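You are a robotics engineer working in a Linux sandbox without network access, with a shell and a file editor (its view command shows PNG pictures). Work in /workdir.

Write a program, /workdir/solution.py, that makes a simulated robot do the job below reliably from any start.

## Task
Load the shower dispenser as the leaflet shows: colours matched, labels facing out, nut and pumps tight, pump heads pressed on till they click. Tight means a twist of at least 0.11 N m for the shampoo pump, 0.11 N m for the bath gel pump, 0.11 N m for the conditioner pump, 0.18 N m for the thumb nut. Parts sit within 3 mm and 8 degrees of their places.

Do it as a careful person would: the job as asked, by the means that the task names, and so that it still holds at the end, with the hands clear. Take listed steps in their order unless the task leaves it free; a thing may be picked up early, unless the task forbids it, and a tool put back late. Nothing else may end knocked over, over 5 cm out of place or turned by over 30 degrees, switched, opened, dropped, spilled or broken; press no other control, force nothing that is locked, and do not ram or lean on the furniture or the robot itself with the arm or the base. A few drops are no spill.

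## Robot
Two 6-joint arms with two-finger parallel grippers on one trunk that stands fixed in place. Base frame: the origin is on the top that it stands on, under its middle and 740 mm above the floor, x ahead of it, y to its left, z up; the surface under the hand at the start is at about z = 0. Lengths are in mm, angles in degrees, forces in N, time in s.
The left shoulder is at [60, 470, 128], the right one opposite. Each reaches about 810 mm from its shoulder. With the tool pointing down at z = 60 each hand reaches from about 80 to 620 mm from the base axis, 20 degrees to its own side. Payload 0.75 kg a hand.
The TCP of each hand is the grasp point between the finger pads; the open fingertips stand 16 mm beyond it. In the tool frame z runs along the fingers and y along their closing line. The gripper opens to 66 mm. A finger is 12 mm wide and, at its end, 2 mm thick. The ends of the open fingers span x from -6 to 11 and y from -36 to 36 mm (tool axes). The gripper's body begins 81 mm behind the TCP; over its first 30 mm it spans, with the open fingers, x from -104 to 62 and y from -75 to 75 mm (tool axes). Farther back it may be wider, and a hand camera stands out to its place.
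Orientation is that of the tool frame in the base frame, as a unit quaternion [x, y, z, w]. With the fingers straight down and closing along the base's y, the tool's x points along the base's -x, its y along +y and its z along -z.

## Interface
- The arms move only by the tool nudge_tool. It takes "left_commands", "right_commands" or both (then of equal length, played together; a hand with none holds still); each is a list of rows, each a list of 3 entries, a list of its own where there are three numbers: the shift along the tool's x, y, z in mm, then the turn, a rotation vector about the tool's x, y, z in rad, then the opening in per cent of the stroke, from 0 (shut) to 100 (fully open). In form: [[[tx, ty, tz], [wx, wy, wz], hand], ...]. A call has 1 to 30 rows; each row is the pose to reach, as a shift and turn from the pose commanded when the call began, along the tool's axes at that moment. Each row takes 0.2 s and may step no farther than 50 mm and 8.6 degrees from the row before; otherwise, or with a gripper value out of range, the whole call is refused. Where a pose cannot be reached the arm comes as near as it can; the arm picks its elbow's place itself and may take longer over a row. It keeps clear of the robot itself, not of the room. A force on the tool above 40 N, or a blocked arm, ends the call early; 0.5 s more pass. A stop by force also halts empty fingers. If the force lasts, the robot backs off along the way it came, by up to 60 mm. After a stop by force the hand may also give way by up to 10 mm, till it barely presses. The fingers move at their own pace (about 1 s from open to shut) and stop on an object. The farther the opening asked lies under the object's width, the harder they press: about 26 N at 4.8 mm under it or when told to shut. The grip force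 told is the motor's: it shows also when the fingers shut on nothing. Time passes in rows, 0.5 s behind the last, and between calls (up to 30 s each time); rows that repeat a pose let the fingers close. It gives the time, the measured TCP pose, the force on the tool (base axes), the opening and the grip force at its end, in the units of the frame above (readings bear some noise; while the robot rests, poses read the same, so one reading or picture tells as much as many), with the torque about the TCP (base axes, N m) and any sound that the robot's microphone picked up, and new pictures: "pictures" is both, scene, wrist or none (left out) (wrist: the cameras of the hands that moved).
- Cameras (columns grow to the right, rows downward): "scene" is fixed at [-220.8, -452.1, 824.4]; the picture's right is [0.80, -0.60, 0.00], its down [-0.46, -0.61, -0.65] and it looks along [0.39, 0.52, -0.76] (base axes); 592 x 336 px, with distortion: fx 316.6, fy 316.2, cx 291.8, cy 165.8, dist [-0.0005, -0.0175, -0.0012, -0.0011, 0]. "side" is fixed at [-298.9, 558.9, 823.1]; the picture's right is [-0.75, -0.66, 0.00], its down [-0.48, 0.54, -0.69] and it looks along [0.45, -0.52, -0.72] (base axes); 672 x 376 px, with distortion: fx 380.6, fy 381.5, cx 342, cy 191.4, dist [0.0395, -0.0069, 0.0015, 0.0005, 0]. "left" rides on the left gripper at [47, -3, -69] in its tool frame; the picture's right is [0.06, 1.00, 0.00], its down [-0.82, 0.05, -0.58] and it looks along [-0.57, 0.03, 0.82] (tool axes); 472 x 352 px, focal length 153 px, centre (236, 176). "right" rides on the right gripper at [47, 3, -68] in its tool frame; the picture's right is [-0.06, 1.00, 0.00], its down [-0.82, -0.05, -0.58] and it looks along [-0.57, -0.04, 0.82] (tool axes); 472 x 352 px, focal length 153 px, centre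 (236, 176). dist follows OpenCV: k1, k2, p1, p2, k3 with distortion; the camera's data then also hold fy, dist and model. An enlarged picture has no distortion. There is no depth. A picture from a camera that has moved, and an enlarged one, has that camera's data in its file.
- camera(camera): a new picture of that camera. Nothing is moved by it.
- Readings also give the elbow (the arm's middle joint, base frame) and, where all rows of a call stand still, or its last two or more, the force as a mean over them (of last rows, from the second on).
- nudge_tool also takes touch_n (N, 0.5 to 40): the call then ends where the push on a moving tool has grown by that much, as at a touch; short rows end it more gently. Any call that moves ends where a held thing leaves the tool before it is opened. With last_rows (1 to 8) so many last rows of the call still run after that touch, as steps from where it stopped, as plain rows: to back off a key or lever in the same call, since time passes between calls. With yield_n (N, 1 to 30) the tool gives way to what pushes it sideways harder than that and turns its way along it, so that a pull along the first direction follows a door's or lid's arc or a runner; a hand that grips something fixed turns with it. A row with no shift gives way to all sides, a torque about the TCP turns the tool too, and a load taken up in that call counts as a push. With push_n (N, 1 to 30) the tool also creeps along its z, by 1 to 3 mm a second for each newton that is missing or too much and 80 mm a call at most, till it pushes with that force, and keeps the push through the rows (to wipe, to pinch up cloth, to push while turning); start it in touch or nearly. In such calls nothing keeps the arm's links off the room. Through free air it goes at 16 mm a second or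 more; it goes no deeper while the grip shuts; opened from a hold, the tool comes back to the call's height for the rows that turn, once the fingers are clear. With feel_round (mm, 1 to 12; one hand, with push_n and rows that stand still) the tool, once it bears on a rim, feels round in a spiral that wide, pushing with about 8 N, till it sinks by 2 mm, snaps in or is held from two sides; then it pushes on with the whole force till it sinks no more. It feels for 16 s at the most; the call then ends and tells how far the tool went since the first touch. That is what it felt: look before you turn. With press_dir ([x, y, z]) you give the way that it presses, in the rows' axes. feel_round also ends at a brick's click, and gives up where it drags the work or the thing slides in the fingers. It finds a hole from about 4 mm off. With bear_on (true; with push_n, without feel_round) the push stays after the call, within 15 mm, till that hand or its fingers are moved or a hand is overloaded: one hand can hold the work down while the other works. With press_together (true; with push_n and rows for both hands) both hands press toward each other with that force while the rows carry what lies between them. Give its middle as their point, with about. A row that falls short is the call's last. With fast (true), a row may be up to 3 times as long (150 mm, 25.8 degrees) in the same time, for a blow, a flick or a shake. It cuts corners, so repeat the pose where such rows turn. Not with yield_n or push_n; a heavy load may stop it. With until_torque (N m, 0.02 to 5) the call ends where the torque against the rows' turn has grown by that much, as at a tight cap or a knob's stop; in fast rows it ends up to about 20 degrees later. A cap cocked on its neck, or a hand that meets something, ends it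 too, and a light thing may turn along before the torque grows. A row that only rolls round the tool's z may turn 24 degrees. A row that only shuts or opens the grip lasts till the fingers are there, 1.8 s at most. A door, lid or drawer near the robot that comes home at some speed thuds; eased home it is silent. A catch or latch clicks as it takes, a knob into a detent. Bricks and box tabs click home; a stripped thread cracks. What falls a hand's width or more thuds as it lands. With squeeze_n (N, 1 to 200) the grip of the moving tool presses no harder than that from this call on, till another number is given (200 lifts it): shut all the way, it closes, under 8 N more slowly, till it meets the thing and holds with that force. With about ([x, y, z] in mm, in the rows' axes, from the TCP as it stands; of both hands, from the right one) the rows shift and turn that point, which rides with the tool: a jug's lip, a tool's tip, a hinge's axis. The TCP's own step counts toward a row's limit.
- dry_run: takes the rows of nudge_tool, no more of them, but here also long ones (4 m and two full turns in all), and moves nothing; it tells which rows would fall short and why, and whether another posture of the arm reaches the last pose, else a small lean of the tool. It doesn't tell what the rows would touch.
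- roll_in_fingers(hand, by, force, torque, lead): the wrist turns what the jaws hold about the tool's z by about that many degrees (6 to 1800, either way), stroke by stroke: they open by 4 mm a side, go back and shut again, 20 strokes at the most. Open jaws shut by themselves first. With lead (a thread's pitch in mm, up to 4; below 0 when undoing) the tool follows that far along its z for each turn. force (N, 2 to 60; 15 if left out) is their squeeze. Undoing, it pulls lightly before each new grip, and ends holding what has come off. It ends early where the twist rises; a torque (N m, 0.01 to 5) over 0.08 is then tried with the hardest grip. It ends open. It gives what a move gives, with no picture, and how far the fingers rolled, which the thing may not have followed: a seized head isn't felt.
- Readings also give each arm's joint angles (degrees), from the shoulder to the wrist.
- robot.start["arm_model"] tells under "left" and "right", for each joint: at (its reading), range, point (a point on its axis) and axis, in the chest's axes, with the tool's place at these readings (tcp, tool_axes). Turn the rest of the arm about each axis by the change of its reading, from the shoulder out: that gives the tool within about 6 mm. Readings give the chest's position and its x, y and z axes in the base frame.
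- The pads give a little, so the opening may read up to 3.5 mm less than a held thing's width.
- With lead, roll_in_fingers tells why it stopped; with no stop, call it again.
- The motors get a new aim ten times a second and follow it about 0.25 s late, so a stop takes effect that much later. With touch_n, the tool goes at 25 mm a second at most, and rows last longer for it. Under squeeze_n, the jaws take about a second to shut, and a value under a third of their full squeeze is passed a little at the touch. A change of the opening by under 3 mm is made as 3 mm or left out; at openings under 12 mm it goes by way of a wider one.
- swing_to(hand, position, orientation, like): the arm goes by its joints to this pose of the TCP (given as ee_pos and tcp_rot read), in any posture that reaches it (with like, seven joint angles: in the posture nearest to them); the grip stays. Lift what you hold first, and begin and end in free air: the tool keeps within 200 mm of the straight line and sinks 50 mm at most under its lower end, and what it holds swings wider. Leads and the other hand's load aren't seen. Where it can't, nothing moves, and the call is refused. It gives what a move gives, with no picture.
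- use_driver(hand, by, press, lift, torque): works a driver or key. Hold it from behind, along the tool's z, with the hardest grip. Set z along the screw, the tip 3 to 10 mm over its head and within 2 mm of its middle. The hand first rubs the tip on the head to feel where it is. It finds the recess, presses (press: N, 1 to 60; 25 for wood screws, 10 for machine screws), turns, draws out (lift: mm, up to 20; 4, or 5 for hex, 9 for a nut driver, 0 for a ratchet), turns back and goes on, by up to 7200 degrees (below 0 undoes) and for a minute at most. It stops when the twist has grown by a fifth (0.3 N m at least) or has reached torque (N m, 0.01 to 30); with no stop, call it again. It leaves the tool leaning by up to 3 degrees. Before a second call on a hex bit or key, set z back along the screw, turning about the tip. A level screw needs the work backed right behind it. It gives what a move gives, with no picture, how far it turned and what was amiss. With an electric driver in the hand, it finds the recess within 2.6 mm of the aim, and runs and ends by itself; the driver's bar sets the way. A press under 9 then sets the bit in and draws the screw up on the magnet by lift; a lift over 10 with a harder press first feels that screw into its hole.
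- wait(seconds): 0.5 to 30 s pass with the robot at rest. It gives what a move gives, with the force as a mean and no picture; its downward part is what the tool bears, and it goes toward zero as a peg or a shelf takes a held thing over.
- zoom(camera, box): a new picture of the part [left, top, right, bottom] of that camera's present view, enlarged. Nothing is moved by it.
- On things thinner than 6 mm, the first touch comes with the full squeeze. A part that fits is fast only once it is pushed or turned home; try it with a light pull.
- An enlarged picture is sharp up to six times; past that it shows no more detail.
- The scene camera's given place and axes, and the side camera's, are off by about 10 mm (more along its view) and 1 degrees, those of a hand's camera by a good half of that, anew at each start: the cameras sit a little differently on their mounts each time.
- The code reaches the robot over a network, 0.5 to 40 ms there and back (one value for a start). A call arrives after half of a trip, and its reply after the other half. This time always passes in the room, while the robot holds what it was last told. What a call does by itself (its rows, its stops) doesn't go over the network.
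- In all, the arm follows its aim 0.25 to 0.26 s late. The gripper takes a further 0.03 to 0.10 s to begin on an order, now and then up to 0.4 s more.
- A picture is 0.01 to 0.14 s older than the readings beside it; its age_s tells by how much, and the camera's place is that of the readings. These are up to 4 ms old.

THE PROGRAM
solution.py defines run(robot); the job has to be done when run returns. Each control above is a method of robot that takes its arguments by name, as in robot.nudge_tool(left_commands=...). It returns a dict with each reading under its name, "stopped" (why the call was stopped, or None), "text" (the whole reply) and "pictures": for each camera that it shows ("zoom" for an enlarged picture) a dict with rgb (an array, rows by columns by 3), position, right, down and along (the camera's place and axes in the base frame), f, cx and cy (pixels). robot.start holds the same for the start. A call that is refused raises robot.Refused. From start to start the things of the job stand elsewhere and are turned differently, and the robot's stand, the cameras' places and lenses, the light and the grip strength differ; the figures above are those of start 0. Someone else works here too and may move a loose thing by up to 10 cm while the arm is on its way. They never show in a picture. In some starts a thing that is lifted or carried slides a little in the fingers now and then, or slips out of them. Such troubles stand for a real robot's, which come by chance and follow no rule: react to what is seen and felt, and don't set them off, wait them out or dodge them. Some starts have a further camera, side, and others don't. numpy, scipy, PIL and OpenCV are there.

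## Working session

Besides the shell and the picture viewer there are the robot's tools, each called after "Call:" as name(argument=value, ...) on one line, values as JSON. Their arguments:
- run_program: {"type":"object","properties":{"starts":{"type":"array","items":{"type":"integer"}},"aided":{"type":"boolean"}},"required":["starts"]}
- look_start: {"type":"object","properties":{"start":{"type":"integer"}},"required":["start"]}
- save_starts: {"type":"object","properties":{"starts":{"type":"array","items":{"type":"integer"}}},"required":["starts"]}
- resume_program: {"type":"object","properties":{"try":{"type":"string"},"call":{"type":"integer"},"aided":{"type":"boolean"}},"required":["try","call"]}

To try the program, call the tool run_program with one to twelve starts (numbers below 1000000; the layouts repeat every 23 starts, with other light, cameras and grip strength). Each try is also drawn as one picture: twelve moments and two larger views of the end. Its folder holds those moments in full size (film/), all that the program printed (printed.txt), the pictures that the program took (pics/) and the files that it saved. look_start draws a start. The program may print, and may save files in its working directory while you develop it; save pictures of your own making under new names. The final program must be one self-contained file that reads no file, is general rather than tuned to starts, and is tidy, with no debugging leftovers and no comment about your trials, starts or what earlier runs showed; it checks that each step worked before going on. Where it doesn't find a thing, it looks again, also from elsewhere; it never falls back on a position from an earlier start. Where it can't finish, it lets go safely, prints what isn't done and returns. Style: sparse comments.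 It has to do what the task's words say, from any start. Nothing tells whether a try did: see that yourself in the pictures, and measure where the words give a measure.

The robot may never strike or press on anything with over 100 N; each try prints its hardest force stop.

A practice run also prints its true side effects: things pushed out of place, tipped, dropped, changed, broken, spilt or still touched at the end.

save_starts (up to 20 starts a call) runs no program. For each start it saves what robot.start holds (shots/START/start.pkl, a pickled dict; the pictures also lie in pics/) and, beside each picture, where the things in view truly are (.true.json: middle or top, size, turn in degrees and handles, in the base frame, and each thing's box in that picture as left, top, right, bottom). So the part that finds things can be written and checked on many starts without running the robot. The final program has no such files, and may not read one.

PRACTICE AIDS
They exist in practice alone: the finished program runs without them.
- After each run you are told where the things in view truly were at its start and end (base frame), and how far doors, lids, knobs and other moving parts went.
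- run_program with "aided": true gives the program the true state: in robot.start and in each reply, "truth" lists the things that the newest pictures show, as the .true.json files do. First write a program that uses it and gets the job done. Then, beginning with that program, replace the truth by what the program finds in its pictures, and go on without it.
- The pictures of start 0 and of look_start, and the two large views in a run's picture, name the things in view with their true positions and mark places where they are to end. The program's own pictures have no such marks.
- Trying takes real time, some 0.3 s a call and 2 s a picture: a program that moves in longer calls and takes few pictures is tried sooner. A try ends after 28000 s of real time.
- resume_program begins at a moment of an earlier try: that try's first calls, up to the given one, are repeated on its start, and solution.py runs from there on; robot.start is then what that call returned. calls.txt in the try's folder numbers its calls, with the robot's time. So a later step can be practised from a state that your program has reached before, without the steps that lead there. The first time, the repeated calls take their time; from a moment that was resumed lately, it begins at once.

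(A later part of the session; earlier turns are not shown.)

```bash
cd /workdir; cat src/job.py
```

```text
from cell import *


# ---------------------------------------------------------------- the job

def fitting(mouth, rest, stages, side, angle, pitch=None, grip=None, twist=None, slow=None):
    """Heights over the seat where a part meets its mate and where it comes to rest; stops over the mouth; the aim's tolerance."""
    return SimpleNamespace(**locals())


FITTINGS = {
    'bottle': fitting(26.8, 0, (30, 8, 3), 0.9, 1.0),
    'yoke': fitting(20.5, 0, (28, 8, 3), 0.55, 0.4),
    'nut': fitting(10.5, 5.9, (28, 10, 3), 0.7, 1.0, pitch=1, grip=21.0, twist=0.18, slow=0.1),
    'pump': fitting(15.6, 9.6, (120, 108, 24, 3), 0.7, 1.0, pitch=3, grip=20.5, twist=0.11, slow=2.2),
    'head': fitting(12.5, 4.5, (30, 10, 3), 0.55, 1.0),
}
MATES = {'pump': 'bottle', 'head': 'pump'}
SEARCH = (0, 0), (0, 0), (1.5, 0), (-1.5, 0), (3, 0), (0, 1.2), (0, -1.2)
AFFORDABLE, ENGAGED = 30, 100


def upright(T, z):
    return pose([*T[:2, 3], z], rz(heading(T)))


def lift(part, T):
    """How far a part at this pose must rise to be clear."""
    return RACK_TOP + 2 if part.sort == 'pump' and lean(T) < 45 else 40


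class Job(Cell):
    def mate(self, part):
        return self.parts.get((MATES.get(part.sort), part.tint))

    def seat(self, part):
        """Where the part belongs, in the base's frame."""
        if part.sort == 'bottle':
            return pose([0, self.pocket[part.tint], FLOOR])
        if part.sort == 'yoke':
            holes = np.array([(0, self.pocket[t]) for t in COLOURS] + [(STUD_X, 0)])
            pegs = np.array([apply(self.parts['bottle', t].fitted, [0, 0, NECK])[:2] for t in COLOURS] + [(STUD_X, 0)])
            A = np.vstack([[[1, 0, -y], [0, 1, x]] for x, y in holes])
            x, y, turn = np.linalg.lstsq(A, (pegs - holes).ravel(), rcond=None)[0]
            return pose([x, y, FLOOR + SHOULDER], rz(turn))
        if part.sort == 'nut':
            return pose([STUD_X, 0, FLOOR + SHOULDER + 5])
        top = NECK if part.sort == 'pump' else STEM.points[:, 2].max()
        return pose(apply(self.mate(part).fitted, [0, 0, top - FITTINGS[part.sort].mouth]))

    def dispenser(self, *but):
        """The base and what is fitted on it."""
        return [self.base] + [t for p in self.things(*but) if getattr(p, 'fitted', None) is not None for t in p.pieces()]

    # ------------------------------------------------------------ planning

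    def stance(self, arm, part, T, rise, opening):
        """The cost of having the hand at this pose: nearness to obstacles, to the arm's foot and to the ends of its reach."""
        slack, P = min(arm.slack(T), arm.slack(shifted(T, rise * UP))), hand_points(round(opening))
        foot = SHUNNED.distance(apply(T, P)).min()
        if slack < 0.5 or foot < -10:
            return np.inf
        gaps = np.minimum(self.room(arm, T, P, part), self.room(arm, shifted(T, 30 * UP), P, part))
        room = min(gaps[:-1].min(), *(STAND.distance(apply(T, P) + z * UP).min() for z in (70, 120, 170)))
        return ((max(0, 14 - room) / 5) ** 2 + 20 * max(0, 2 - room) + max(0, -gaps[-1]) / 12 + max(0, 15 - foot) / 3
                + 4 / (1 + slack) + (arm.ik(T)[5] / 1.6) ** 2)

    def plan(self, part, start, goal, rise, grasps, costs):
        """The cheapest way from one pose of a part to another: its arm, grasp and turn about the part's axis."""
        turns = [pose(R=rz(rad(a))) for a in part.kind.turns]

        def key(arm, T):
            return arm.name, (T.round(2) + 0.0).tobytes()

        def stance(arm, T, rise):
            if key(arm, T) not in costs:
                costs[key(arm, T)] = ((180 - lean(T)) / 20) ** 2 + self.stance(arm, part, T, rise, grasp.opening - 6)
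            return costs[key(arm, T)]

        while True:
            best = SimpleNamespace(cost=AFFORDABLE, arm=None)
            for arm, grasp in itertools.product(self.arms, grasps):
                T = start @ grasp.T @ grasp.skew
                cost = grasp.cost + stance(arm, T, lift(part, start))
                if cost < best.cost:
                    cost += sum(3 for a, old in part.tried if a is arm and norm(gap(old, T) / np.repeat([20, 0.3], 3)) < 1)
                for turn in turns if cost < best.cost else ():
                    total = cost + stance(arm, goal @ turn @ grasp.T, rise)
                    if total < best.cost:
                        best = SimpleNamespace(cost=total, arm=arm, grasp=grasp, turn=turn, ends=(T, goal @ turn @ grasp.T))
            if best.arm is None:
                return None
            barred = next((T for T in best.ends if not best.arm.reaches(T)), None)
            if barred is None:
                return best
            costs[key(best.arm, barred)] = np.inf

    def plan_to_seat(self, part, start):
        fitting = FITTINGS[part.sort]
        return self.plan(part, start, self.calib.base @ self.seat(part), fitting.mouth + fitting.stages[0], part.kind.grasps, {})

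    def relay(self, part):
        """Set a part down on a free spot from which it can go to its seat."""
        spots, costs = [pose([x, y, 0]) for x in range(20, 301, 40) for y in range(-320, 321, 40)], {}
        around = np.vstack([ring(norm(part.shape.points[:, :2], axis=1).max() + 25, 3), [0, 0, 3]])
        spots = [T for T in spots if self.gaps(apply(T, around), part).min() > 8]
        spots.sort(key=lambda T: norm((T - part.T)[:2, 3]) + 2 * norm((T - self.calib.base)[:2, 3]))
        for spot, yaw in itertools.product(spots[:24:2], rad([0, 45, -45, 90, -90])):
            spot = pose(spot[:3, 3], rz(heading(self.calib.base) + yaw))
            way = self.plan(part, part.T, spot, 40, [*part.kind.grasps, *part.kind.spare], costs)
            if way and self.plan_to_seat(part, spot):
                self.take(way.arm, part, way.grasp)
                return self.set_down(way.arm, spot @ way.turn)
        raise Trouble(f'no hand can bring the {part.name} to its place')

    # ------------------------------------------------------------ picking up

    def inspect(self, part):
        """Look at a loose part from above."""
        arm, yoke = self.nearest(part.T[:3, 3]), part.sort == 'yoke'
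        top = apply(part.T, [0, 0, part.shape.points[:, 2].max()])
        self.visit(arm, top, (260 if yoke else 190) * UP)
        self.look(arm, part, spread(6, 5, 7, 5) if yoke else spread(6, 0.5, 0.2, 10), rough=True)
        pic = self.look(arm, part, spread(2, 3, 3, 2) if yoke else spread(2, 0.5, 0.2, 2))
        if yoke:
            spots = np.stack(np.meshgrid(*(c + np.arange(-100, 100, 3.0) for c in part.T[:2, 3]), 14.0), -1).reshape(-1, 3)
            wood = in_view(pic, spots, self.things()) & (pic.sample(pic.mask('wood'), pic.project(spots)[None])[0] > 0.6)
            self.rest = [Patch(spots[wood, :2], 14)]
        if part.sort == 'bottle':
            self.find_label(arm, part)

    def label_signs(self, part, pics):
        """For each face of a bottle: its pose, how much paler its middle is than its ends, and how well it was seen."""
        spots = np.array([[(-21, y, z) for y in (-12, -4, 4, 12) for z in zs] for zs in ((44, 58, 88), (30, 34, 97))]).reshape(-1, 3)
        faces, signs, seen = [part.T @ pose(R=rz(k * np.pi / 2)) for k in range(4)], np.zeros(4), np.zeros(4)
        for (k, T), pic in itertools.product(enumerate(faces), pics):
            P = apply(T, spots)
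            way = pic.eye - P.mean(0)
            weight = -T[:3, 0] @ way / norm(way) ** 2 * 300
            free = in_view(pic, P, self.things(part)).reshape(2, -1)
            if weight > 0.2 and free.mean(1).min() > 0.6:
                pale = np.log(pic.rgb[..., 1] + 4) - 0.6 * pic.mask(part.tint)
                label, band = np.average(pic.sample(pale, pic.project(P)[None]).reshape(2, -1), 1, free)
                signs[k], seen[k] = signs[k] + weight * (label - band), seen[k] + weight
        self.note(part, signs / (seen + 0.1), seen)
        return faces, signs / (seen + 0.1), seen

    def find_label(self, arm, part):
        """Turn the bottle's frame to the face with the label."""
        pics, visits = part.shots + [arm.snap()], np.zeros(4)
        for _ in range(5):
            faces, signs, seen = self.label_signs(part, pics)
            if np.sort(signs)[-1] > 0.25 + max(0, np.sort(signs)[-2]):
                part.T = faces[signs.argmax()]
                return
            k = np.argmin(seen + visits - [0.1 * T[:3, 0] @ self.calib.base[:3, 0] for T in faces])
            visits[k] += 2
            self.visit(arm, apply(part.T, [0, 0, 70]), 190 * UP - 130 * faces[k][:3, 0])
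            self.look(arm, part, spread(2, 0.5, 0.2, 2))
            pics.append(arm.snap(part.corners()))
        raise Lost(f'the label of the {part.name} is not to be seen')

    def take(self, arm, part, grasp):
        """Come down round the part, shut the fingers and lift it clear."""
        width, pad, yoke, approach = grasp.width, grasp.pad * UP, part.sort == 'yoke', grasp.T @ grasp.skew
        part.tried.append((arm, part.T @ approach))
        self.go(arm, arm.above(part.T @ approach, 40), opening=grasp.opening)
        for rise in (40 if part.sort == 'bottle' else 28), 6:
            self.look(arm, part, spread(3, 2, 1.5, 2) if yoke else spread(3, 0.5, 0.2, 2))
            goal = arm.above(part.T @ approach, rise)
            arm.must(arm.move(goal, 15))
            arm.settle(goal, side=1.5, height=2.5, angle=2, tries=3)
        self.look(arm, part, spread(1.5, 1.5, 1, 1) if yoke else spread(1.5, 0.5, 0.2, 1))
        goal = part.T @ approach
        if yoke:
            arm.settle(shifted(goal, 6 * UP), side=0.8, height=2)
            arm.set_opening(width + 6)
            goal = goal @ pose([0, 0, min(0, apply(goal, hand_points(round(width + 6)))[:, 2].min() - part.corners()[:, 2].min() + 1)])
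        arm.must(arm.move(goal, 6))
        arm.settle(goal, pad, side=0.7, height=0.8, tries=5)
        arm.set_opening(0)
        if abs(arm.opening - width + 1.5) > 4:
            raise Lost(f'the fingers missed the {part.name}')
        hold = inv(arm.T) @ part.T
        centring = gap(inv(grasp.T), hold) * [0, 1, 0, 1, 0, len(part.kind.turns) == 1]
        arm.held, arm.grasp, arm.hold = part, grasp, motion(-centring, pad) @ hold
        arm.hold[1, 3] -= apply(arm.hold @ grasp.T, pad)[1]
        arm.must(arm.move(arm.above(arm.T, lift(part, part.T)), 15))
        self.look_in_hand(arm, [arm.snap(part.focus(arm.T @ arm.hold), 14)])

    def look_in_hand(self, arm, pics, others=()):
        """Measure how the held part sits in the fingers."""
        part, tool = arm.held, pics[0].tool
        axes = np.kron(np.eye(2), tool[:3, :3])
        pieces, pivot = part.pieces(tool @ arm.hold), apply(tool, [0, 0, arm.grasp.pad])
        near, wide = (axes @ np.diag(np.square([x, 1, z, *rad(turns)])) @ axes.T for x, z, turns in ((1, 1, (0.5, 1, 0.6)), (3, 6, (2, 7, 4))))
        found = refit(pieces, pics, near, wide, pivot, [pics[0].fingers, *others])
        if found.share < 0.45 or arm.opening < arm.grasp.width - 6:
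            raise Lost(f'the {part.name} has slipped')
        arm.hold = inv(tool) @ found.move @ tool @ arm.hold

    # ------------------------------------------------------------ putting in place

    def home(self, arm):
        """Look at the held part and the dispenser together; gives the tool's pose with the part on its seat."""
        part, mate, group = arm.held, self.mate(arm.held), self.dispenser()
        mouth = apply(self.calib.base @ self.seat(part), FITTINGS[part.sort].mouth * UP)
        held = Thing(part.shape, arm.T @ arm.hold)
        pics = [arm.snap(np.vstack([t.corners() for t in group])), arm.snap(part.focus(held.T))]
        if part.sort != 'yoke':
            pics.append(arm.snap(mouth + ring(26, 0, n=8)))
        self.look_in_hand(arm, pics[1:] if part.sort != 'yoke' else pics, [mate.at(arm.drift @ mate.T)] if part.sort == 'pump' else [])
        held.T = pics[0].tool @ arm.hold
        cov = 3 * self.calib.doubt(pics[0], mouth, base=True) + spread(1, 1.5, 0.4, 0.3)
        found = fit([t.at(arm.drift @ t.T) for t in group], pics[::2], cov, mouth, [pics[0].fingers, held])
        if found.share < 0.45:
            raise Trouble(f'the place for the {part.name} is not to be made out')
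        arm.drift = found.move @ arm.drift
        if mate:
            T, others = arm.drift @ mate.T, [t.at(arm.drift @ t.T) for t in self.dispenser(mate)]
            found = fit(mate.pieces(T), pics[2:], spread(0.4, 0.02, 0.02, 0.5), mouth, [pics[0].fingers, held] + others)
            if found.share > 0.6 and found.count > 100:
                mate.fitted = inv(arm.drift @ self.calib.base) @ found.move @ T
        return arm.drift @ self.calib.base @ self.seat(part) @ arm.turn @ inv(arm.hold)

    def line_up(self, arm, stages, aside):
        """Bring the held part to just above its mouth; gives the tool's pose with the part on its seat."""
        fitting, home = FITTINGS[arm.held.sort], shifted(self.home(arm), aside)
        for stage in stages:
            rise, slack = (fitting.mouth + stage) * UP, 1 if stage == stages[-1] else 1.5
            for _ in range(4):
                tip = arm.hold[:3, 3]
                if abs(arm.miss(shifted(home, rise), tip)[2]) > 3:
                    arm.must(arm.move(shifted(home, rise), 12))
                arm.settle(shifted(home, rise), tip, 0.8 * slack * fitting.side, 1.2 * slack ** 2, slack * fitting.angle)
                home = shifted(self.home(arm), aside)
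                miss = arm.miss(shifted(home, rise), tip)
                if norm(miss[:2]) < slack * fitting.side and deg(norm(miss[3:])) < 1.5 * slack * fitting.angle:
                    break
        return home

    def slide_in(self, arm, home):
        """Lower the held part through its mouth till it rests; False if it catches on the way."""
        fitting = FITTINGS[arm.held.sort]
        for rise in np.linspace(fitting.mouth, fitting.rest - 1.5, 3 + int((fitting.mouth - fitting.rest) / 9))[1:]:
            arm.must(arm.move(shifted(home, rise * UP), 4))
            height = -arm.miss(home, arm.hold[:3, 3])[2]
            self.note(arm.held, rise, height)
            if height > max(rise + 4.5, fitting.rest + 3):
                return False
        return True

    def bring(self, part):
        """Fetch a part and lower it onto its mate; gives the arm and the tool's pose with the part on its seat."""
        for _ in range(4):
            self.locate(part)
            self.inspect(part)
            way, fitting = self.plan_to_seat(part, part.T), FITTINGS[part.sort]
            if way:
                break
            self.relay(part)
        else:
            raise Trouble(f'no hand can bring the {part.name} to its place')
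        arm, arm.turn = way.arm, way.turn
        self.take(arm, part, way.grasp)
        self.go(arm, shifted(self.calib.base @ self.seat(part) @ arm.turn @ inv(arm.hold), (fitting.mouth + fitting.stages[0]) * UP))
        arm.drift, arm.heard, stages = pose(), '', fitting.stages[1:]
        for farther, left in SEARCH:
            home = self.line_up(arm, stages, rz(heading(arm.T)) @ [-farther, left, 0])
            if self.slide_in(arm, home):
                return arm, home
            arm.must(arm.move(shifted(home, (fitting.mouth + 8) * UP), 6))
            stages = stages[-1:]
        raise Trouble(f'the {part.name} does not go in')

    def let_go(self, arm, rise=45):
        part = arm.held
        arm.rest_at(arm.T)
        arm.set_opening(arm.grasp.width + 8)
        part.T, part.shots, arm.held = arm.T @ arm.hold, [], None
        arm.must(arm.move(shifted(arm.T, rise * UP), 15))

    def set_down(self, arm, T):
        """Stand the held part at this pose on the table, or hang it in the rack."""
        part = arm.held
        self.go(arm, shifted(T @ inv(arm.hold), lift(part, T) * UP))
        self.look_in_hand(arm, [arm.snap(part.focus(arm.T @ arm.hold), 14)])
        for rise in lift(part, T), 5:
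            goal = shifted(T @ inv(arm.hold), rise * UP)
            arm.must(arm.move(goal, 12))
            arm.settle(goal, arm.hold[:3, 3], 1.0, 2.0, 1.5, 4)
        arm.move(shifted(goal, -7 * UP), 3)
        self.let_go(arm)
        part.T = T

    # ------------------------------------------------------------ checking

    def view(self, arm, part):
        """A close picture of a part on the dispenser, with its camera placed by the rest of the dispenser."""
        group, pivot = self.dispenser(part), apply(part.T, part.kind.shape.points.mean(0))
        pics = [arm.snap(np.vstack([t.corners() for t in group])), arm.snap(part.focus(), 10)]
        found = fit(group, pics, 3 * self.calib.doubt(pics[0], pivot, base=True), pivot, [pics[0].fingers, part])
        arm.drift = found.move if found.share > 0.45 else pose()
        pics[1].T, pics[1].fingers.T = inv(arm.drift) @ pics[1].T, inv(arm.drift) @ pics[1].fingers.T
        return pics[1]

    def measure(self, arm, part, rise):
        """Look at a part on the dispenser from above and from the front; gives its pose in the base's frame."""
        part.fitted = shifted(self.seat(part), rise * UP)
        others, turn = self.dispenser(part), 0.1 if len(part.kind.turns) > 1 else 2
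        part.shots = [self.view(arm, part)]
        self.visit(arm, apply(part.T, [0, 0, part.kind.shape.points[:, 2].mean()]), self.calib.base[:3, :3] @ [-105, 0, 150])
        part.shots.append(self.view(arm, part))
        found = refit(part.pieces(), part.shots, spread(1, 2, 1, turn), spread(3, 6, 5, 3 * turn), None, others)
        self.note(part, found.share, *np.split(gap(inv(self.calib.base) @ found.move @ part.T, self.seat(part)) * [1, 1, 1, 57, 57, 57], 2))
        if found.share < 0.45:
            raise (Trouble if part.turned > ENGAGED else Lost)(f'the {part.name} is not to be seen on the dispenser')
        return inv(self.calib.base) @ found.move @ part.T

    def check(self, arm, part, rise=0.0, play=2.2):
        """Note a part as fitted if it is so high over its seat."""
        T = self.measure(arm, part, rise)
        miss = gap(T, part.fitted)
        if part.turned < ENGAGED and (norm(miss[:2]) > 2.6 or abs(miss[2]) > play or deg(norm(miss[3:])) > 6):
            part.fitted, part.T = None, self.calib.base @ T
            raise Trouble(f'the {part.name} is not on its seat')
        if part.sort == 'bottle':
            _, signs, seen = self.label_signs(part, part.shots)
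            if seen[0] and signs[0] < 0.05:
                part.fitted = None
                raise Trouble(f'the label of the {part.name} does not face out')
        part.fitted = upright(T, part.fitted[2, 3])

    # ------------------------------------------------------------ screwing and pressing

    def height(self, part):
        """How far over its seat a threaded part stands, by the count of its turns."""
        thread = FITTINGS[part.sort]
        return max(0, thread.rest - thread.pitch * part.turned / 360) if thread.pitch else 0

    def screw_grip(self, arm, part, frame=pose()):
        p = apply(frame @ self.calib.base @ self.seat(part), (FITTINGS[part.sort].grip + self.height(part)) * UP)
        return pose(p, frame[:3, :3] @ down(arm.bearing(p)))

    def regrip(self, arm, part, angle):
        """Open, wind the wrist to the angle and take the part afresh."""
        grip = self.screw_grip(arm, part, arm.drift)
        arm.set_opening(part.kind.width + 8)
        arm.reset_aim()
        arm.must(arm.rest_at(grip) and arm.roll(angle))
        arm.set_opening(0)
        if abs(arm.opening - part.kind.width + 1) > 3:
            raise Trouble(f'the fingers missed the {part.name}')
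        return grip

    def bear(self, arm, limit, twist, steps=1):
        """Turn on little by little; True once the wrist has borne the twist at so many steps running."""
        borne = 0
        for angle in np.arange(arm.rolled + 5, min(limit, 168), 5):
            arm.must(arm.roll(angle))
            borne = borne + 1 if arm.twist > twist else 0
            self.note(arm.held, angle)
            if borne == steps:
                return True
        return False

    def draw_up(self, arm, part):
        """Turn a part that is near its seat; True if it comes tight.

        A thread can bind short of the seat and then runs on when borne on from the side, so it must stall from three sides."""
        firm, q, stalls = max(0.21, FITTINGS[part.sort].twist + 0.06), arm.q, []
        for k in range(8):
            arm.must(arm.push(q, rz(2.1 * k) @ [0, -8, -1]))
            if not self.bear(arm, 163, firm):
                break
            stalls.append(arm.rolled)
            self.note(part, k, arm.rolled)
            if k > 1 and np.ptp(stalls[-3:]) < 20:
                return arm.push(q, np.zeros(3)) and self.bear(arm, arm.rolled + 30, firm, 2)
            arm.must(arm.roll(max(-168, arm.rolled - 25)))
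        return False

    def stroke(self, arm, part):
        """Take the part afresh and turn it as far as the wrist goes; True if it comes tight."""
        thread, grip, start = FITTINGS[part.sort], self.regrip(arm, part, -135), arm.rolled
        brisk, tight = min(160, start + 360 * (self.height(part) - thread.slow) / thread.pitch), False
        if brisk > start + 20 and not part.stiff:
            arm.rest_at(shifted(grip, -(2 + thread.pitch / 2) * UP))
            part.stiff = not arm.roll(brisk, 20, until_torque=0.13)
        if arm.rolled < 140 and not arm.lost:
            tight = self.draw_up(arm, part)
        part.turned += max(0, arm.rolled - start)
        self.note(part, tight, part.turned)
        if not arm.lost:
            arm.rest_at(self.screw_grip(arm, part, arm.drift))
        return tight

    def screw(self, part):
        """Turn a part that sits on its thread; gives the arm, and whether the part came tight."""
        thread = FITTINGS[part.sort]
        arm = min(self.arms, key=lambda a: self.stance(a, part, self.screw_grip(a, part), 45, part.kind.width + 10) - 0.2 * (a is self.active))
        for rise in 45, 12:
            self.go(arm, shifted(self.screw_grip(arm, part), rise * UP), opening=part.kind.width + 10)
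            self.view(arm, part)
        grip, part.stiff = self.screw_grip(arm, part, arm.drift), False
        arm.settle(shifted(grip, 12 * UP), side=1, height=2, tries=4)
        arm.must(arm.move(grip, 6))
        arm.settle(grip, side=0.6, angle=1)
        tight = any(self.stroke(arm, part) for _ in range(int(1.25 * thread.rest / thread.pitch) + 4))
        arm.set_opening(part.kind.width + 8)
        arm.must(arm.move(shifted(arm.T, 45 * UP), 15))
        return arm, tight

    def tighten(self, part):
        """Screw a part down and see that it is."""
        thread, (arm, tight) = FITTINGS[part.sort], self.screw(part)
        T, seat = self.measure(arm, part, self.height(part) if tight else thread.rest), self.seat(part)
        height = T[2, 3] - seat[2, 3]
        part.turned, part.fitted = 360 * max(0, thread.rest - height) / thread.pitch, upright(T, seat[2, 3])
        if height > thread.rest - 1:
            part.fitted, part.T, part.turned = None, self.calib.base @ T, 0.0
            raise Trouble(f'the {part.name} does not take its thread')
        if height > 2 or not tight:
            raise Trouble(f'the {part.name} is not tight')

    def press(self, arm, home):
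        """Push the held head down, harder and harder, till it clicks."""
        q, tip = arm.ik(shifted(home, UP)), arm.hold[:3, 3]
        for force in range(3, 28, 3):
            clicked = 'snap' in arm.heard
            arm.send([arm.lean_on(q, -force * UP, tip)] * 2)
            self.note(arm.held, force, -arm.miss(home, tip)[2])
            if clicked:
                break
        return 'snap' in arm.heard

    # ------------------------------------------------------------ the steps

    def load(self, part):
        arm, clicked = self.active, True
        if part.fitted is None:
            arm, home = self.bring(part)
            clicked = part.sort != 'head' or self.press(arm, home)
            self.let_go(arm, 70 if part.sort in ('bottle', 'yoke') else 45)
        self.check(arm, part, self.height(part), 2.2 if clicked else 1.0)
        if FITTINGS[part.sort].pitch:
            self.tighten(part)

    def recover(self, part, trouble):
        """Get the hand free after a mishap."""
        arm = self.active
        if arm is None:
            return
        if arm.held and arm.set_opening(0) is not None and arm.opening > arm.grasp.width - 6:
            arm.move(shifted(arm.T, 40 * UP), 15)
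            return self.set_down(arm, part.T)
        if arm.held:
            part.T = upright(arm.T @ arm.hold, 0)
        arm.held = None
        arm.set_opening(max(arm.opening, part.kind.width + 8))
        arm.move(arm.raised(arm.T, arm.T[2, 3] + 45), 15)
        if isinstance(trouble, Lost):
            part.lose()

    def do(self, part):
        trouble = None
        for _ in range(8):
            try:
                if trouble:
                    self.recover(part, trouble)
                return self.load(part)
            except Trouble as new:
                print(f'{new}; trying again')
                trouble = new
        raise Trouble(f'the {part.name} could not be fitted')

    def steps(self):
        """The parts in the leaflet's order; of a kind, the one that goes farthest first."""
        order = []
        for sort in FITTINGS:
            parts = [p for p in self.parts.values() if p.sort == sort]
            arm = self.nearest(np.mean([p.T[:3, 3] for p in parts if p.T is not None] or [np.zeros(3)], 0))
            order += sorted(parts, key=lambda p: -norm(apply(self.calib.base, [0, self.pocket.get(p.tint, 0), 0]) - arm.shoulder))
        return order

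    def note(self, *a):
        pass

    def withdraw(self):
        """Put down what is still held and take the hand clear."""
        arm = self.active
        for step in lambda: arm.held and self.recover(arm.held, None), lambda: self.park(arm):
            try:
                arm and step()
            except (Trouble, self.robot.Refused) as trouble:
                print(trouble)


def run(robot):
    job = Job(robot)
    left = list(job.parts.values())
    try:
        job.survey()
        left = job.steps()
        while left:
            job.do(left[0])
            left.pop(0)
    except (Trouble, robot.Refused) as trouble:
        print(trouble)
    job.withdraw()
    print('Not done: ' + ', '.join(part.name for part in left) if left else 'The dispenser is loaded.')
```

```bash
cd /workdir; cat src/arm.py src/kin.py
```

```text
from shapes import *


# ---------------------------------------------------------------- arms

UPPER, FORE, HAND, STROKE = np.array([59.55, 0, 300]), 300.0, 199.8, 66.0
LOWEST, HIGHEST = rad([-171, -100, 28, -100, 12, -171]), rad([171, 66, 172, 100, 122, 171])
FRICTION = rad([0.11, 0.7, 0.48, 0.12, 0.14, 0.17])
GIVE = rad([0.5, 0.25, 0.27, 0.5, 0.47, 0.5]) / 1000
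WRIST_STIFFNESS = 0.157  # N m per degree


class Trouble(Exception):
    pass


def down(yaw, tilt=(0, 0)):
    """Fingers down; tilt is a turn about the tool's x and y."""
    return rz(yaw) @ ry(np.pi) @ rot([tilt[0], tilt[1], 0])


class Arm:
    """Joint readings plus their offsets are q; aim is what the motors were last told."""

    def __init__(self, robot, name):
        self.robot, self.name = robot, name
        self.side = 1 if name == 'left' else -1
        self.shoulder = np.array([60.0, 470.0 * self.side, 128.0])
        s = self.side
        self.mount = self.given_mount = pose([46.6, -3.0 * s, -68.6], Rotation.from_matrix(
            [[0.0597 * s, -0.8165, -0.5743], [0.9982, 0.0488 * s, 0.0345 * s], [0, -0.5752, 0.818]]).as_matrix())
        self.offset, self.grip, self.lost, self.allowed = np.zeros(6), 100.0, True, {}
        self.held, self.grasp, self.hold, self.turn, self.drift, self.heard = None, None, pose(), pose(), pose(), ''
        self.table, self.lens = (0.07, 0.19, 4.9), Picture(robot.start['pictures'][name])
        self.read(robot.start)
        self.aim = self.motors.copy()

    def chain(self, q):
        s = -self.side
        R1 = rz(s * q[0])
        R2, R3 = R1 @ ry(q[1]), R1 @ ry(q[1] + q[2])
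        R4 = R3 @ rz(s * q[3])
        R6 = R4 @ ry(q[4]) @ rz(s * q[5])
        elbow = self.shoulder + R2 @ UPPER
        wrist = elbow + R3[:, 2] * FORE
        axes = np.array([[0, 0, s], R1[:, 1], R1[:, 1], s * R3[:, 2], R4[:, 1], s * R6[:, 2]])
        return pose(wrist + R6[:, 2] * HAND, R6), axes, np.array([self.shoulder] * 2 + [elbow] + [wrist] * 3)

    def fk(self, q):
        return self.chain(q)[0]

    def jacobian(self, q, point=(0, 0, 0)):
        T, axes, pivots = self.chain(q)
        return np.vstack([np.cross(axes, apply(T, point) - pivots).T, axes.T])

    def ik(self, T):
        s, w = -self.side, T[:3, 3] - T[:3, 2] * HAND - self.shoulder
        a, r, upper, kink = np.arctan2(w[1], w[0]), norm(w[:2]), norm(UPPER), np.arctan2(UPPER[0], UPPER[2])
        bend = np.arccos(np.clip((w @ w - upper ** 2 - FORE ** 2) / (2 * upper * FORE), -1, 1))
        q2 = np.arctan2(r, w[2]) - np.arctan2(FORE * np.sin(bend), upper + FORE * np.cos(bend)) - kink
        M = (rz(a) @ ry(q2 + bend + kink)).T @ T[:3, :3]
        return np.array([s * a, q2, bend + kink, s * np.arctan2(M[1, 2], M[0, 2]),
                         np.arccos(np.clip(M[2, 2], -1, 1)), s * np.arctan2(M[2, 1], -M[2, 0])])

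    def slack(self, T):
        """Degrees by which the joints stay within their working range at this pose."""
        q = self.ik(T)
        return deg(min((q - LOWEST).min(), (HIGHEST - q).min()))

    def sag(self, q):
        T, axes, pivots = self.chain(q)
        levers = np.cross(pivots[3] + 110 * T[:3, 2] - pivots, [0, 0, -1.0])
        return (levers * axes).sum(1) * rad([0, 1.95, 1.55, 3.0, 2.0, 0]) / 1000

    def read(self, reply):
        n = self.name
        q = rad(np.delete(reply[n + '_joint angles'], 2))
        miss = gap(pose(reply[n + '_ee_pos'], Rotation.from_quat(reply[n + '_tcp_rot']).as_matrix()), self.fk(q))
        J, w = self.jacobian(q), 1 / np.square([0.06] * 3 + [rad(0.05)] * 3)
        self.motors = q + np.linalg.solve((J.T * w) @ J + np.eye(6) / rad(0.04) ** 2, (J.T * w) @ miss)
        self.opening, self.squeeze, self.reply = reply[n + '_opening'], reply[n + '_gripper_force'], reply
        self.heard += str(reply.get('heard') or '')

    @property
    def q(self):
        return self.motors + self.offset

    @property
    def T(self):
        return self.fk(self.q)

    def strain(self):
        """How far each joint is held off its rest."""
        return self.motors - self.sag(self.motors) - self.aim

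    def rows(self, aims):
        start = inv(self.fk(self.aim))
        return {self.name + '_commands': [[D[:3, 3].round(3).tolist(), rotvec(D[:3, :3]).round(6).tolist(), self.grip]
                                          for D in (start @ self.fk(q) for q in aims)]}

    def send(self, aims, grip=None, **options):
        """Play motor aims, one a row. A stop leaves the true aim unknown."""
        self.grip = self.grip if grip is None else float(np.clip(grip, 0, 100))
        for k in range(0, len(aims), 30):
            self.read(self.robot.nudge_tool(**self.rows(aims[k:k + 30]), **options))
            self.aim = np.array(aims[k:k + 30][-1])
            if self.reply['stopped'] or 'out of reach' in self.reply['text']:
                self.lose_aim()
                return False
        return True

    def reaches(self, T):
        """Whether the robot, which keeps clear of its own body, lets the hand come down to this pose."""
        key = (T.round(2) + 0.0).tobytes()
        if key not in self.allowed:
            way = self.arc(self.raised(T, 260))
            way = way[::1 + len(way) // 28] + way[-1:] + [self.ik(shifted(T, rz(self.bearing(T[:3, 3])) @ [-2, 0, -4]))]
            text = self.robot.dry_run(**self.rows([q - self.offset - self.sag(q) for q in way]))['text']
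            self.allowed[key] = 'no clear posture' not in text and 'another posture' not in text
        return self.allowed[key]

    def must(self, went):
        if not went:
            raise Trouble(f"the {self.name} arm was stopped: {self.reply['stopped'] or 'out of reach'}")

    def set_opening(self, opening):
        return self.send([self.aim], 100 * opening / STROKE)

    def lose_aim(self):
        self.aim, self.lost = self.motors - self.sag(self.motors), True

    def confirm_aim(self):
        """In free air: give the motors their aim as an absolute pose, since the rows only add up."""
        T = self.fk(self.aim)
        try:
            self.read(self.robot.swing_to(hand=self.name, position=T[:3, 3].round(2).tolist(), like=np.insert(deg(self.aim), 2, 0).tolist(),
                                          orientation=Rotation.from_matrix(T[:3, :3]).as_quat().round(6).tolist()))
            self.lost = False
        except self.robot.Refused:
            self.lost = True

    def reset_aim(self):
        if self.lost:
            self.lose_aim()
            self.confirm_aim()

    def rows_to(self, start, aim, step):
        A, B = self.fk(start), self.fk(aim)
        n = max(1, int(np.ceil(norm(B[:3, 3] - A[:3, 3]) / step)), int(np.ceil(deg(norm(rotvec(A[:3, :3].T @ B[:3, :3]))) / 8.2)))
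        return [start + (aim - start) * (k + 1) / n for k in range(n)]

    def follow(self, path, step=40.0, grip=None, **options):
        """Go through joint postures that lie close together, leading each joint by its friction."""
        aims, last, lead = [self.aim], self.q, -self.strain()
        for q in path:
            lead = np.clip(lead + 2 * (q - last), -FRICTION, FRICTION)
            aims += self.rows_to(aims[-1], q - self.offset - self.sag(q) + lead, step + 8)
            last = q
        return self.send(aims[1:], grip, **options)

    def line(self, goal, step=40.0, start=None):
        """Postures along the straight way to a pose."""
        A = self.T if start is None else start
        d = gap(goal, A)
        n = max(1, int(np.ceil(norm(d[:3]) / step)), int(np.ceil(deg(norm(d[3:])) / 7)))
        return [self.ik(pose(A[:3, 3] + d[:3] * k / n, rot(d[3:] * k / n) @ A[:3, :3])) for k in range(1, n + 1)]

    def move(self, goal, step=40.0, grip=None, **options):
        return self.follow(self.line(goal, step), step, grip, **options)

    def polar(self, T):
        """Bearing, radius and height of the wrist, then the tool's yaw against that bearing and its tilt."""
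        w = T[:3, 3] - T[:3, 2] * HAND - self.shoulder
        bearing = np.arctan2(w[1], w[0])
        x, y, z, s = Rotation.from_matrix(down(bearing).T @ T[:3, :3]).as_quat(canonical=True)
        yaw = -2 * np.arctan2(z, s)
        return np.array([bearing, norm(w[:2]), w[2], yaw, *rotvec(down(bearing + yaw).T @ T[:3, :3])[:2]])

    def unpolar(self, v):
        R = down(v[0] + v[3], v[4:])
        return pose(self.shoulder + rz(v[0]) @ [v[1], 0, v[2]] + R[:, 2] * HAND, R)

    def arc(self, goal, start=None, step=42.0):
        """Postures along a sweep round the shoulder."""
        a, b = self.polar(self.T if start is None else start), self.polar(goal)
        T = [self.unpolar(v) for v in np.linspace(a, b, 7)]
        d = np.array([gap(A, B) for A, B in zip(T, T[1:])])
        n = max(1, int(np.ceil(6 * max(norm(d[:, :3], axis=1).max() / step, deg(norm(d[:, 3:], axis=1).max()) / 7.5))))
        return [self.ik(self.unpolar(v)) for v in np.linspace(a, b, n + 1)[1:]]

    def bearing(self, p):
        return np.arctan2(p[1] - self.shoulder[1], p[0] - self.shoulder[0])

    def above(self, T, rise):
        """The pose lifted; close to the arm's foot it also has to move outward."""
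        outward = 0.3 * (norm(T[:2, 3] - self.shoulder[:2]) < 150)
        return shifted(T, rise * rz(self.bearing(T[:3, 3])) @ [outward, 0, 1])

    def raised(self, T, z):
        """The pose lifted to at least that height, and drawn in as far as it must be to reach it."""
        T = shifted(T, [0, 0, max(0, z - T[2, 3])])
        for _ in range(30):
            if self.ik(T)[2] > LOWEST[2]:
                break
            T = shifted(T, rz(self.bearing(T[:3, 3])) @ [-8, 0, 0])
        return T

    def lean_on(self, q, force, point=(0, 0, 0)):
        """The motors' aim that pushes with this force (base axes) at posture q."""
        torque = self.jacobian(q, point)[:3].T @ force
        return q - self.offset - self.sag(q) + GIVE * torque + FRICTION * np.tanh(torque / 300)

    def push(self, q, force):
        """Bear on what is gripped at posture q; the last joint stays."""
        return self.send([np.r_[self.lean_on(q, force)[:5], self.aim[5]]])

    def rest_at(self, T):
        """Aim the motors, without any lead, at the place and axis of this pose; the last joint stays."""
        q = self.ik(T)
        return self.send(self.rows_to(self.aim, np.r_[(q - self.offset - self.sag(q))[:5], self.aim[5]], 10))

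    def roll(self, angle, step=22.0, **options):
        """Turn the last joint alone to this angle; clockwise from above counts up."""
        aim = np.r_[self.aim[:5], -self.side * rad(angle)]
        return self.send(np.linspace(self.aim, aim, 2 + int(deg(abs(aim - self.aim)[5]) / step))[1:], **options)

    @property
    def rolled(self):
        return -self.side * deg(self.motors[5])

    @property
    def twist(self):
        return self.side * deg(self.strain()[5]) * WRIST_STIFFNESS

    def miss(self, goal, point=(0, 0, 0)):
        return gap(goal @ pose(point), self.T @ pose(point))

    def correct(self, goal, point=(0, 0, 0), scale=(0.3, 0.8, 0.7), rows=1):
        """One fine step; scale is the error that counts sideways, in height and in angle."""
        J, e = self.jacobian(self.q, point), self.miss(goal, point)
        w = 1 / np.square([scale[0], scale[0], scale[1]] + [rad(scale[2])] * 3)
        strain, best = self.strain(), None
        for use in np.ndindex(2, 2, 2, 2, 2, 2):
            k = np.flatnonzero(use)
            dq = np.zeros(6)
            dq[k] = np.linalg.solve((J[:, k].T * w) @ J[:, k] + 1e-6 * np.eye(len(k)), (J[:, k].T * w) @ e)
            scatter = rad(0.07) + 0.12 * np.maximum(FRICTION + np.sign(dq) * strain, 0)
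            cost = w @ (e - J @ dq) ** 2 + w @ (J[:, k] ** 2 @ scatter[k] ** 2)
            if best is None or cost < best[0]:
                best = cost, dq
        dq = self.want = best[1]
        lead = np.where(dq == 0, np.clip(-strain, -0.6 * FRICTION, 0.6 * FRICTION),
                        np.sign(dq) * np.clip(-strain * np.sign(dq), 0.9 * FRICTION, 2.2 * FRICTION))
        aim = self.motors + dq - self.sag(self.motors + dq) + lead
        return self.send([self.aim + (aim - self.aim) * (k + 1) / rows for k in range(rows)])

    def settle(self, goal, point=(0, 0, 0), side=0.6, height=1.0, angle=1.2, tries=8):
        for _ in range(tries):
            e = self.miss(goal, point)
            if norm(e[:2]) < side and abs(e[2]) < height and deg(norm(e[3:])) < angle:
                return True
            if not self.correct(goal, point, (side, height, angle), 1 + int(norm(e[:3]) / 15 + deg(norm(e[3:])) / 5)):
                break
        return False

    def snap(self, P=None, pad=6):
        """A picture of this hand's camera, enlarged round the points if there are any."""
        if P is None:
            return self.picture(self.robot.camera(camera=self.name)['pictures'][self.name])
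        self.lens.T, size = self.T @ self.mount, np.array([self.lens.w, self.lens.h])
        uv = np.clip(self.lens.project(P), 0, size)
        half = np.clip((np.ptp(uv, axis=0) / 2 + pad) / size, 1 / 12, 0.5).max() * size
        middle = np.clip((uv.min(0) + uv.max(0)) / 2, half, size - half)
        box = np.clip([middle - half, middle + half], 0, size).ravel().round(2).tolist()
        return self.picture(self.robot.zoom(camera=self.name, box=box)['pictures']['zoom'])

    def picture(self, data):
        pic = Picture(data, self.table)
        pic.arm, pic.motors, pic.opening = self, self.ik(pic.T @ inv(self.given_mount)), self.opening
        return self.place_picture(pic)

    def place_picture(self, pic):
        """Set the camera's place by the corrected joints and mount."""
        pic.tool = self.fk(pic.motors + self.offset)
        pic.T, pic.fingers = pic.tool @ self.mount, Thing(finger_shape(pic.opening), pic.tool, 'black')
        return pic
import numpy as np
from scipy.spatial.transform import Rotation
rad=np.radians; deg=np.degrees
def rot(v): return Rotation.from_rotvec(v).as_matrix()
def rotvec(R): return Rotation.from_matrix(R).as_rotvec()
def rx(a): c,s=np.cos(a),np.sin(a); return np.array([[1,0,0],[0,c,-s],[0,s,c]])
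def ry(a): c,s=np.cos(a),np.sin(a); return np.array([[c,0,s],[0,1,0],[-s,0,c]])
def rz(a): c,s=np.cos(a),np.sin(a); return np.array([[c,-s,0],[s,c,0],[0,0,1]])
def pose(p=(0,0,0),R=None):
    T=np.eye(4); T[:3,3]=p
    if R is not None: T[:3,:3]=R
    return T
def inv(T): return pose(-T[:3,:3].T@T[:3,3],T[:3,:3].T)
UP=np.array([59.55,0,300.]); FORE=300.; HAND=199.8
SH={'left':np.array([60,470,128.]),'right':np.array([60,-470,128.])}
SG={'left':-1,'right':1}
def chain(h,q):
    s=SG[h]; R1=rz(s*q[0]); R2=R1@ry(q[1]); e=SH[h]+R2@UP; R3=R2@ry(q[2]); w=e+R3[:,2]*FORE
    R4=R3@rz(s*q[3]); R5=R4@ry(q[4]); R6=R5@rz(s*q[5]); p=w+R6[:,2]*HAND
    ax=np.array([[0,0,s],R1[:,1],R1[:,1],s*R3[:,2],R4[:,1],s*R6[:,2]]); pt=np.array([SH[h],SH[h],e,w,w,w])
    return pose(p,R6),ax,pt
def fk(h,q): return chain(h,q)[0]
def jac(h,q):
    T,ax,pt=chain(h,q); return np.vstack([np.cross(ax,T[:3,3]-pt).T,ax.T])
def ik(h,T):
    s=SG[h]; w=T[:3,3]-T[:3,2]*HAND-SH[h]; a=np.arctan2(w[1],w[0]); r=np.hypot(w[0],w[1]); d=np.hypot(r,w[2])
    L=np.linalg.norm(UP); k=np.arctan2(UP[0],UP[2]); c=(d*d-L*L-FORE**2)/(2*L*FORE)
    if abs(c)>1: return None
    b=np.arccos(c); q2=np.arctan2(r,w[2])-np.arctan2(FORE*np.sin(b),L+FORE*c)-k; q3=b+k
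    M=(rz(a)@ry(q2+q3)).T@T[:3,:3]
    q5=np.arccos(np.clip(M[2,2],-1,1)); q4=np.arctan2(M[1,2],M[0,2]); q6=np.arctan2(M[2,1],-M[2,0])
    return np.array([s*a,q2,q3,s*q4,q5,s*q6])
def reading(r,h): return pose(r[h+'_ee_pos'],Rotation.from_quat(r[h+'_tcp_rot']).as_matrix())
def joints(r,h): return rad(np.delete(r[h+'_joint angles'],2))
def down(yaw,tilt=0): return rz(yaw)@ry(np.pi+tilt)
```

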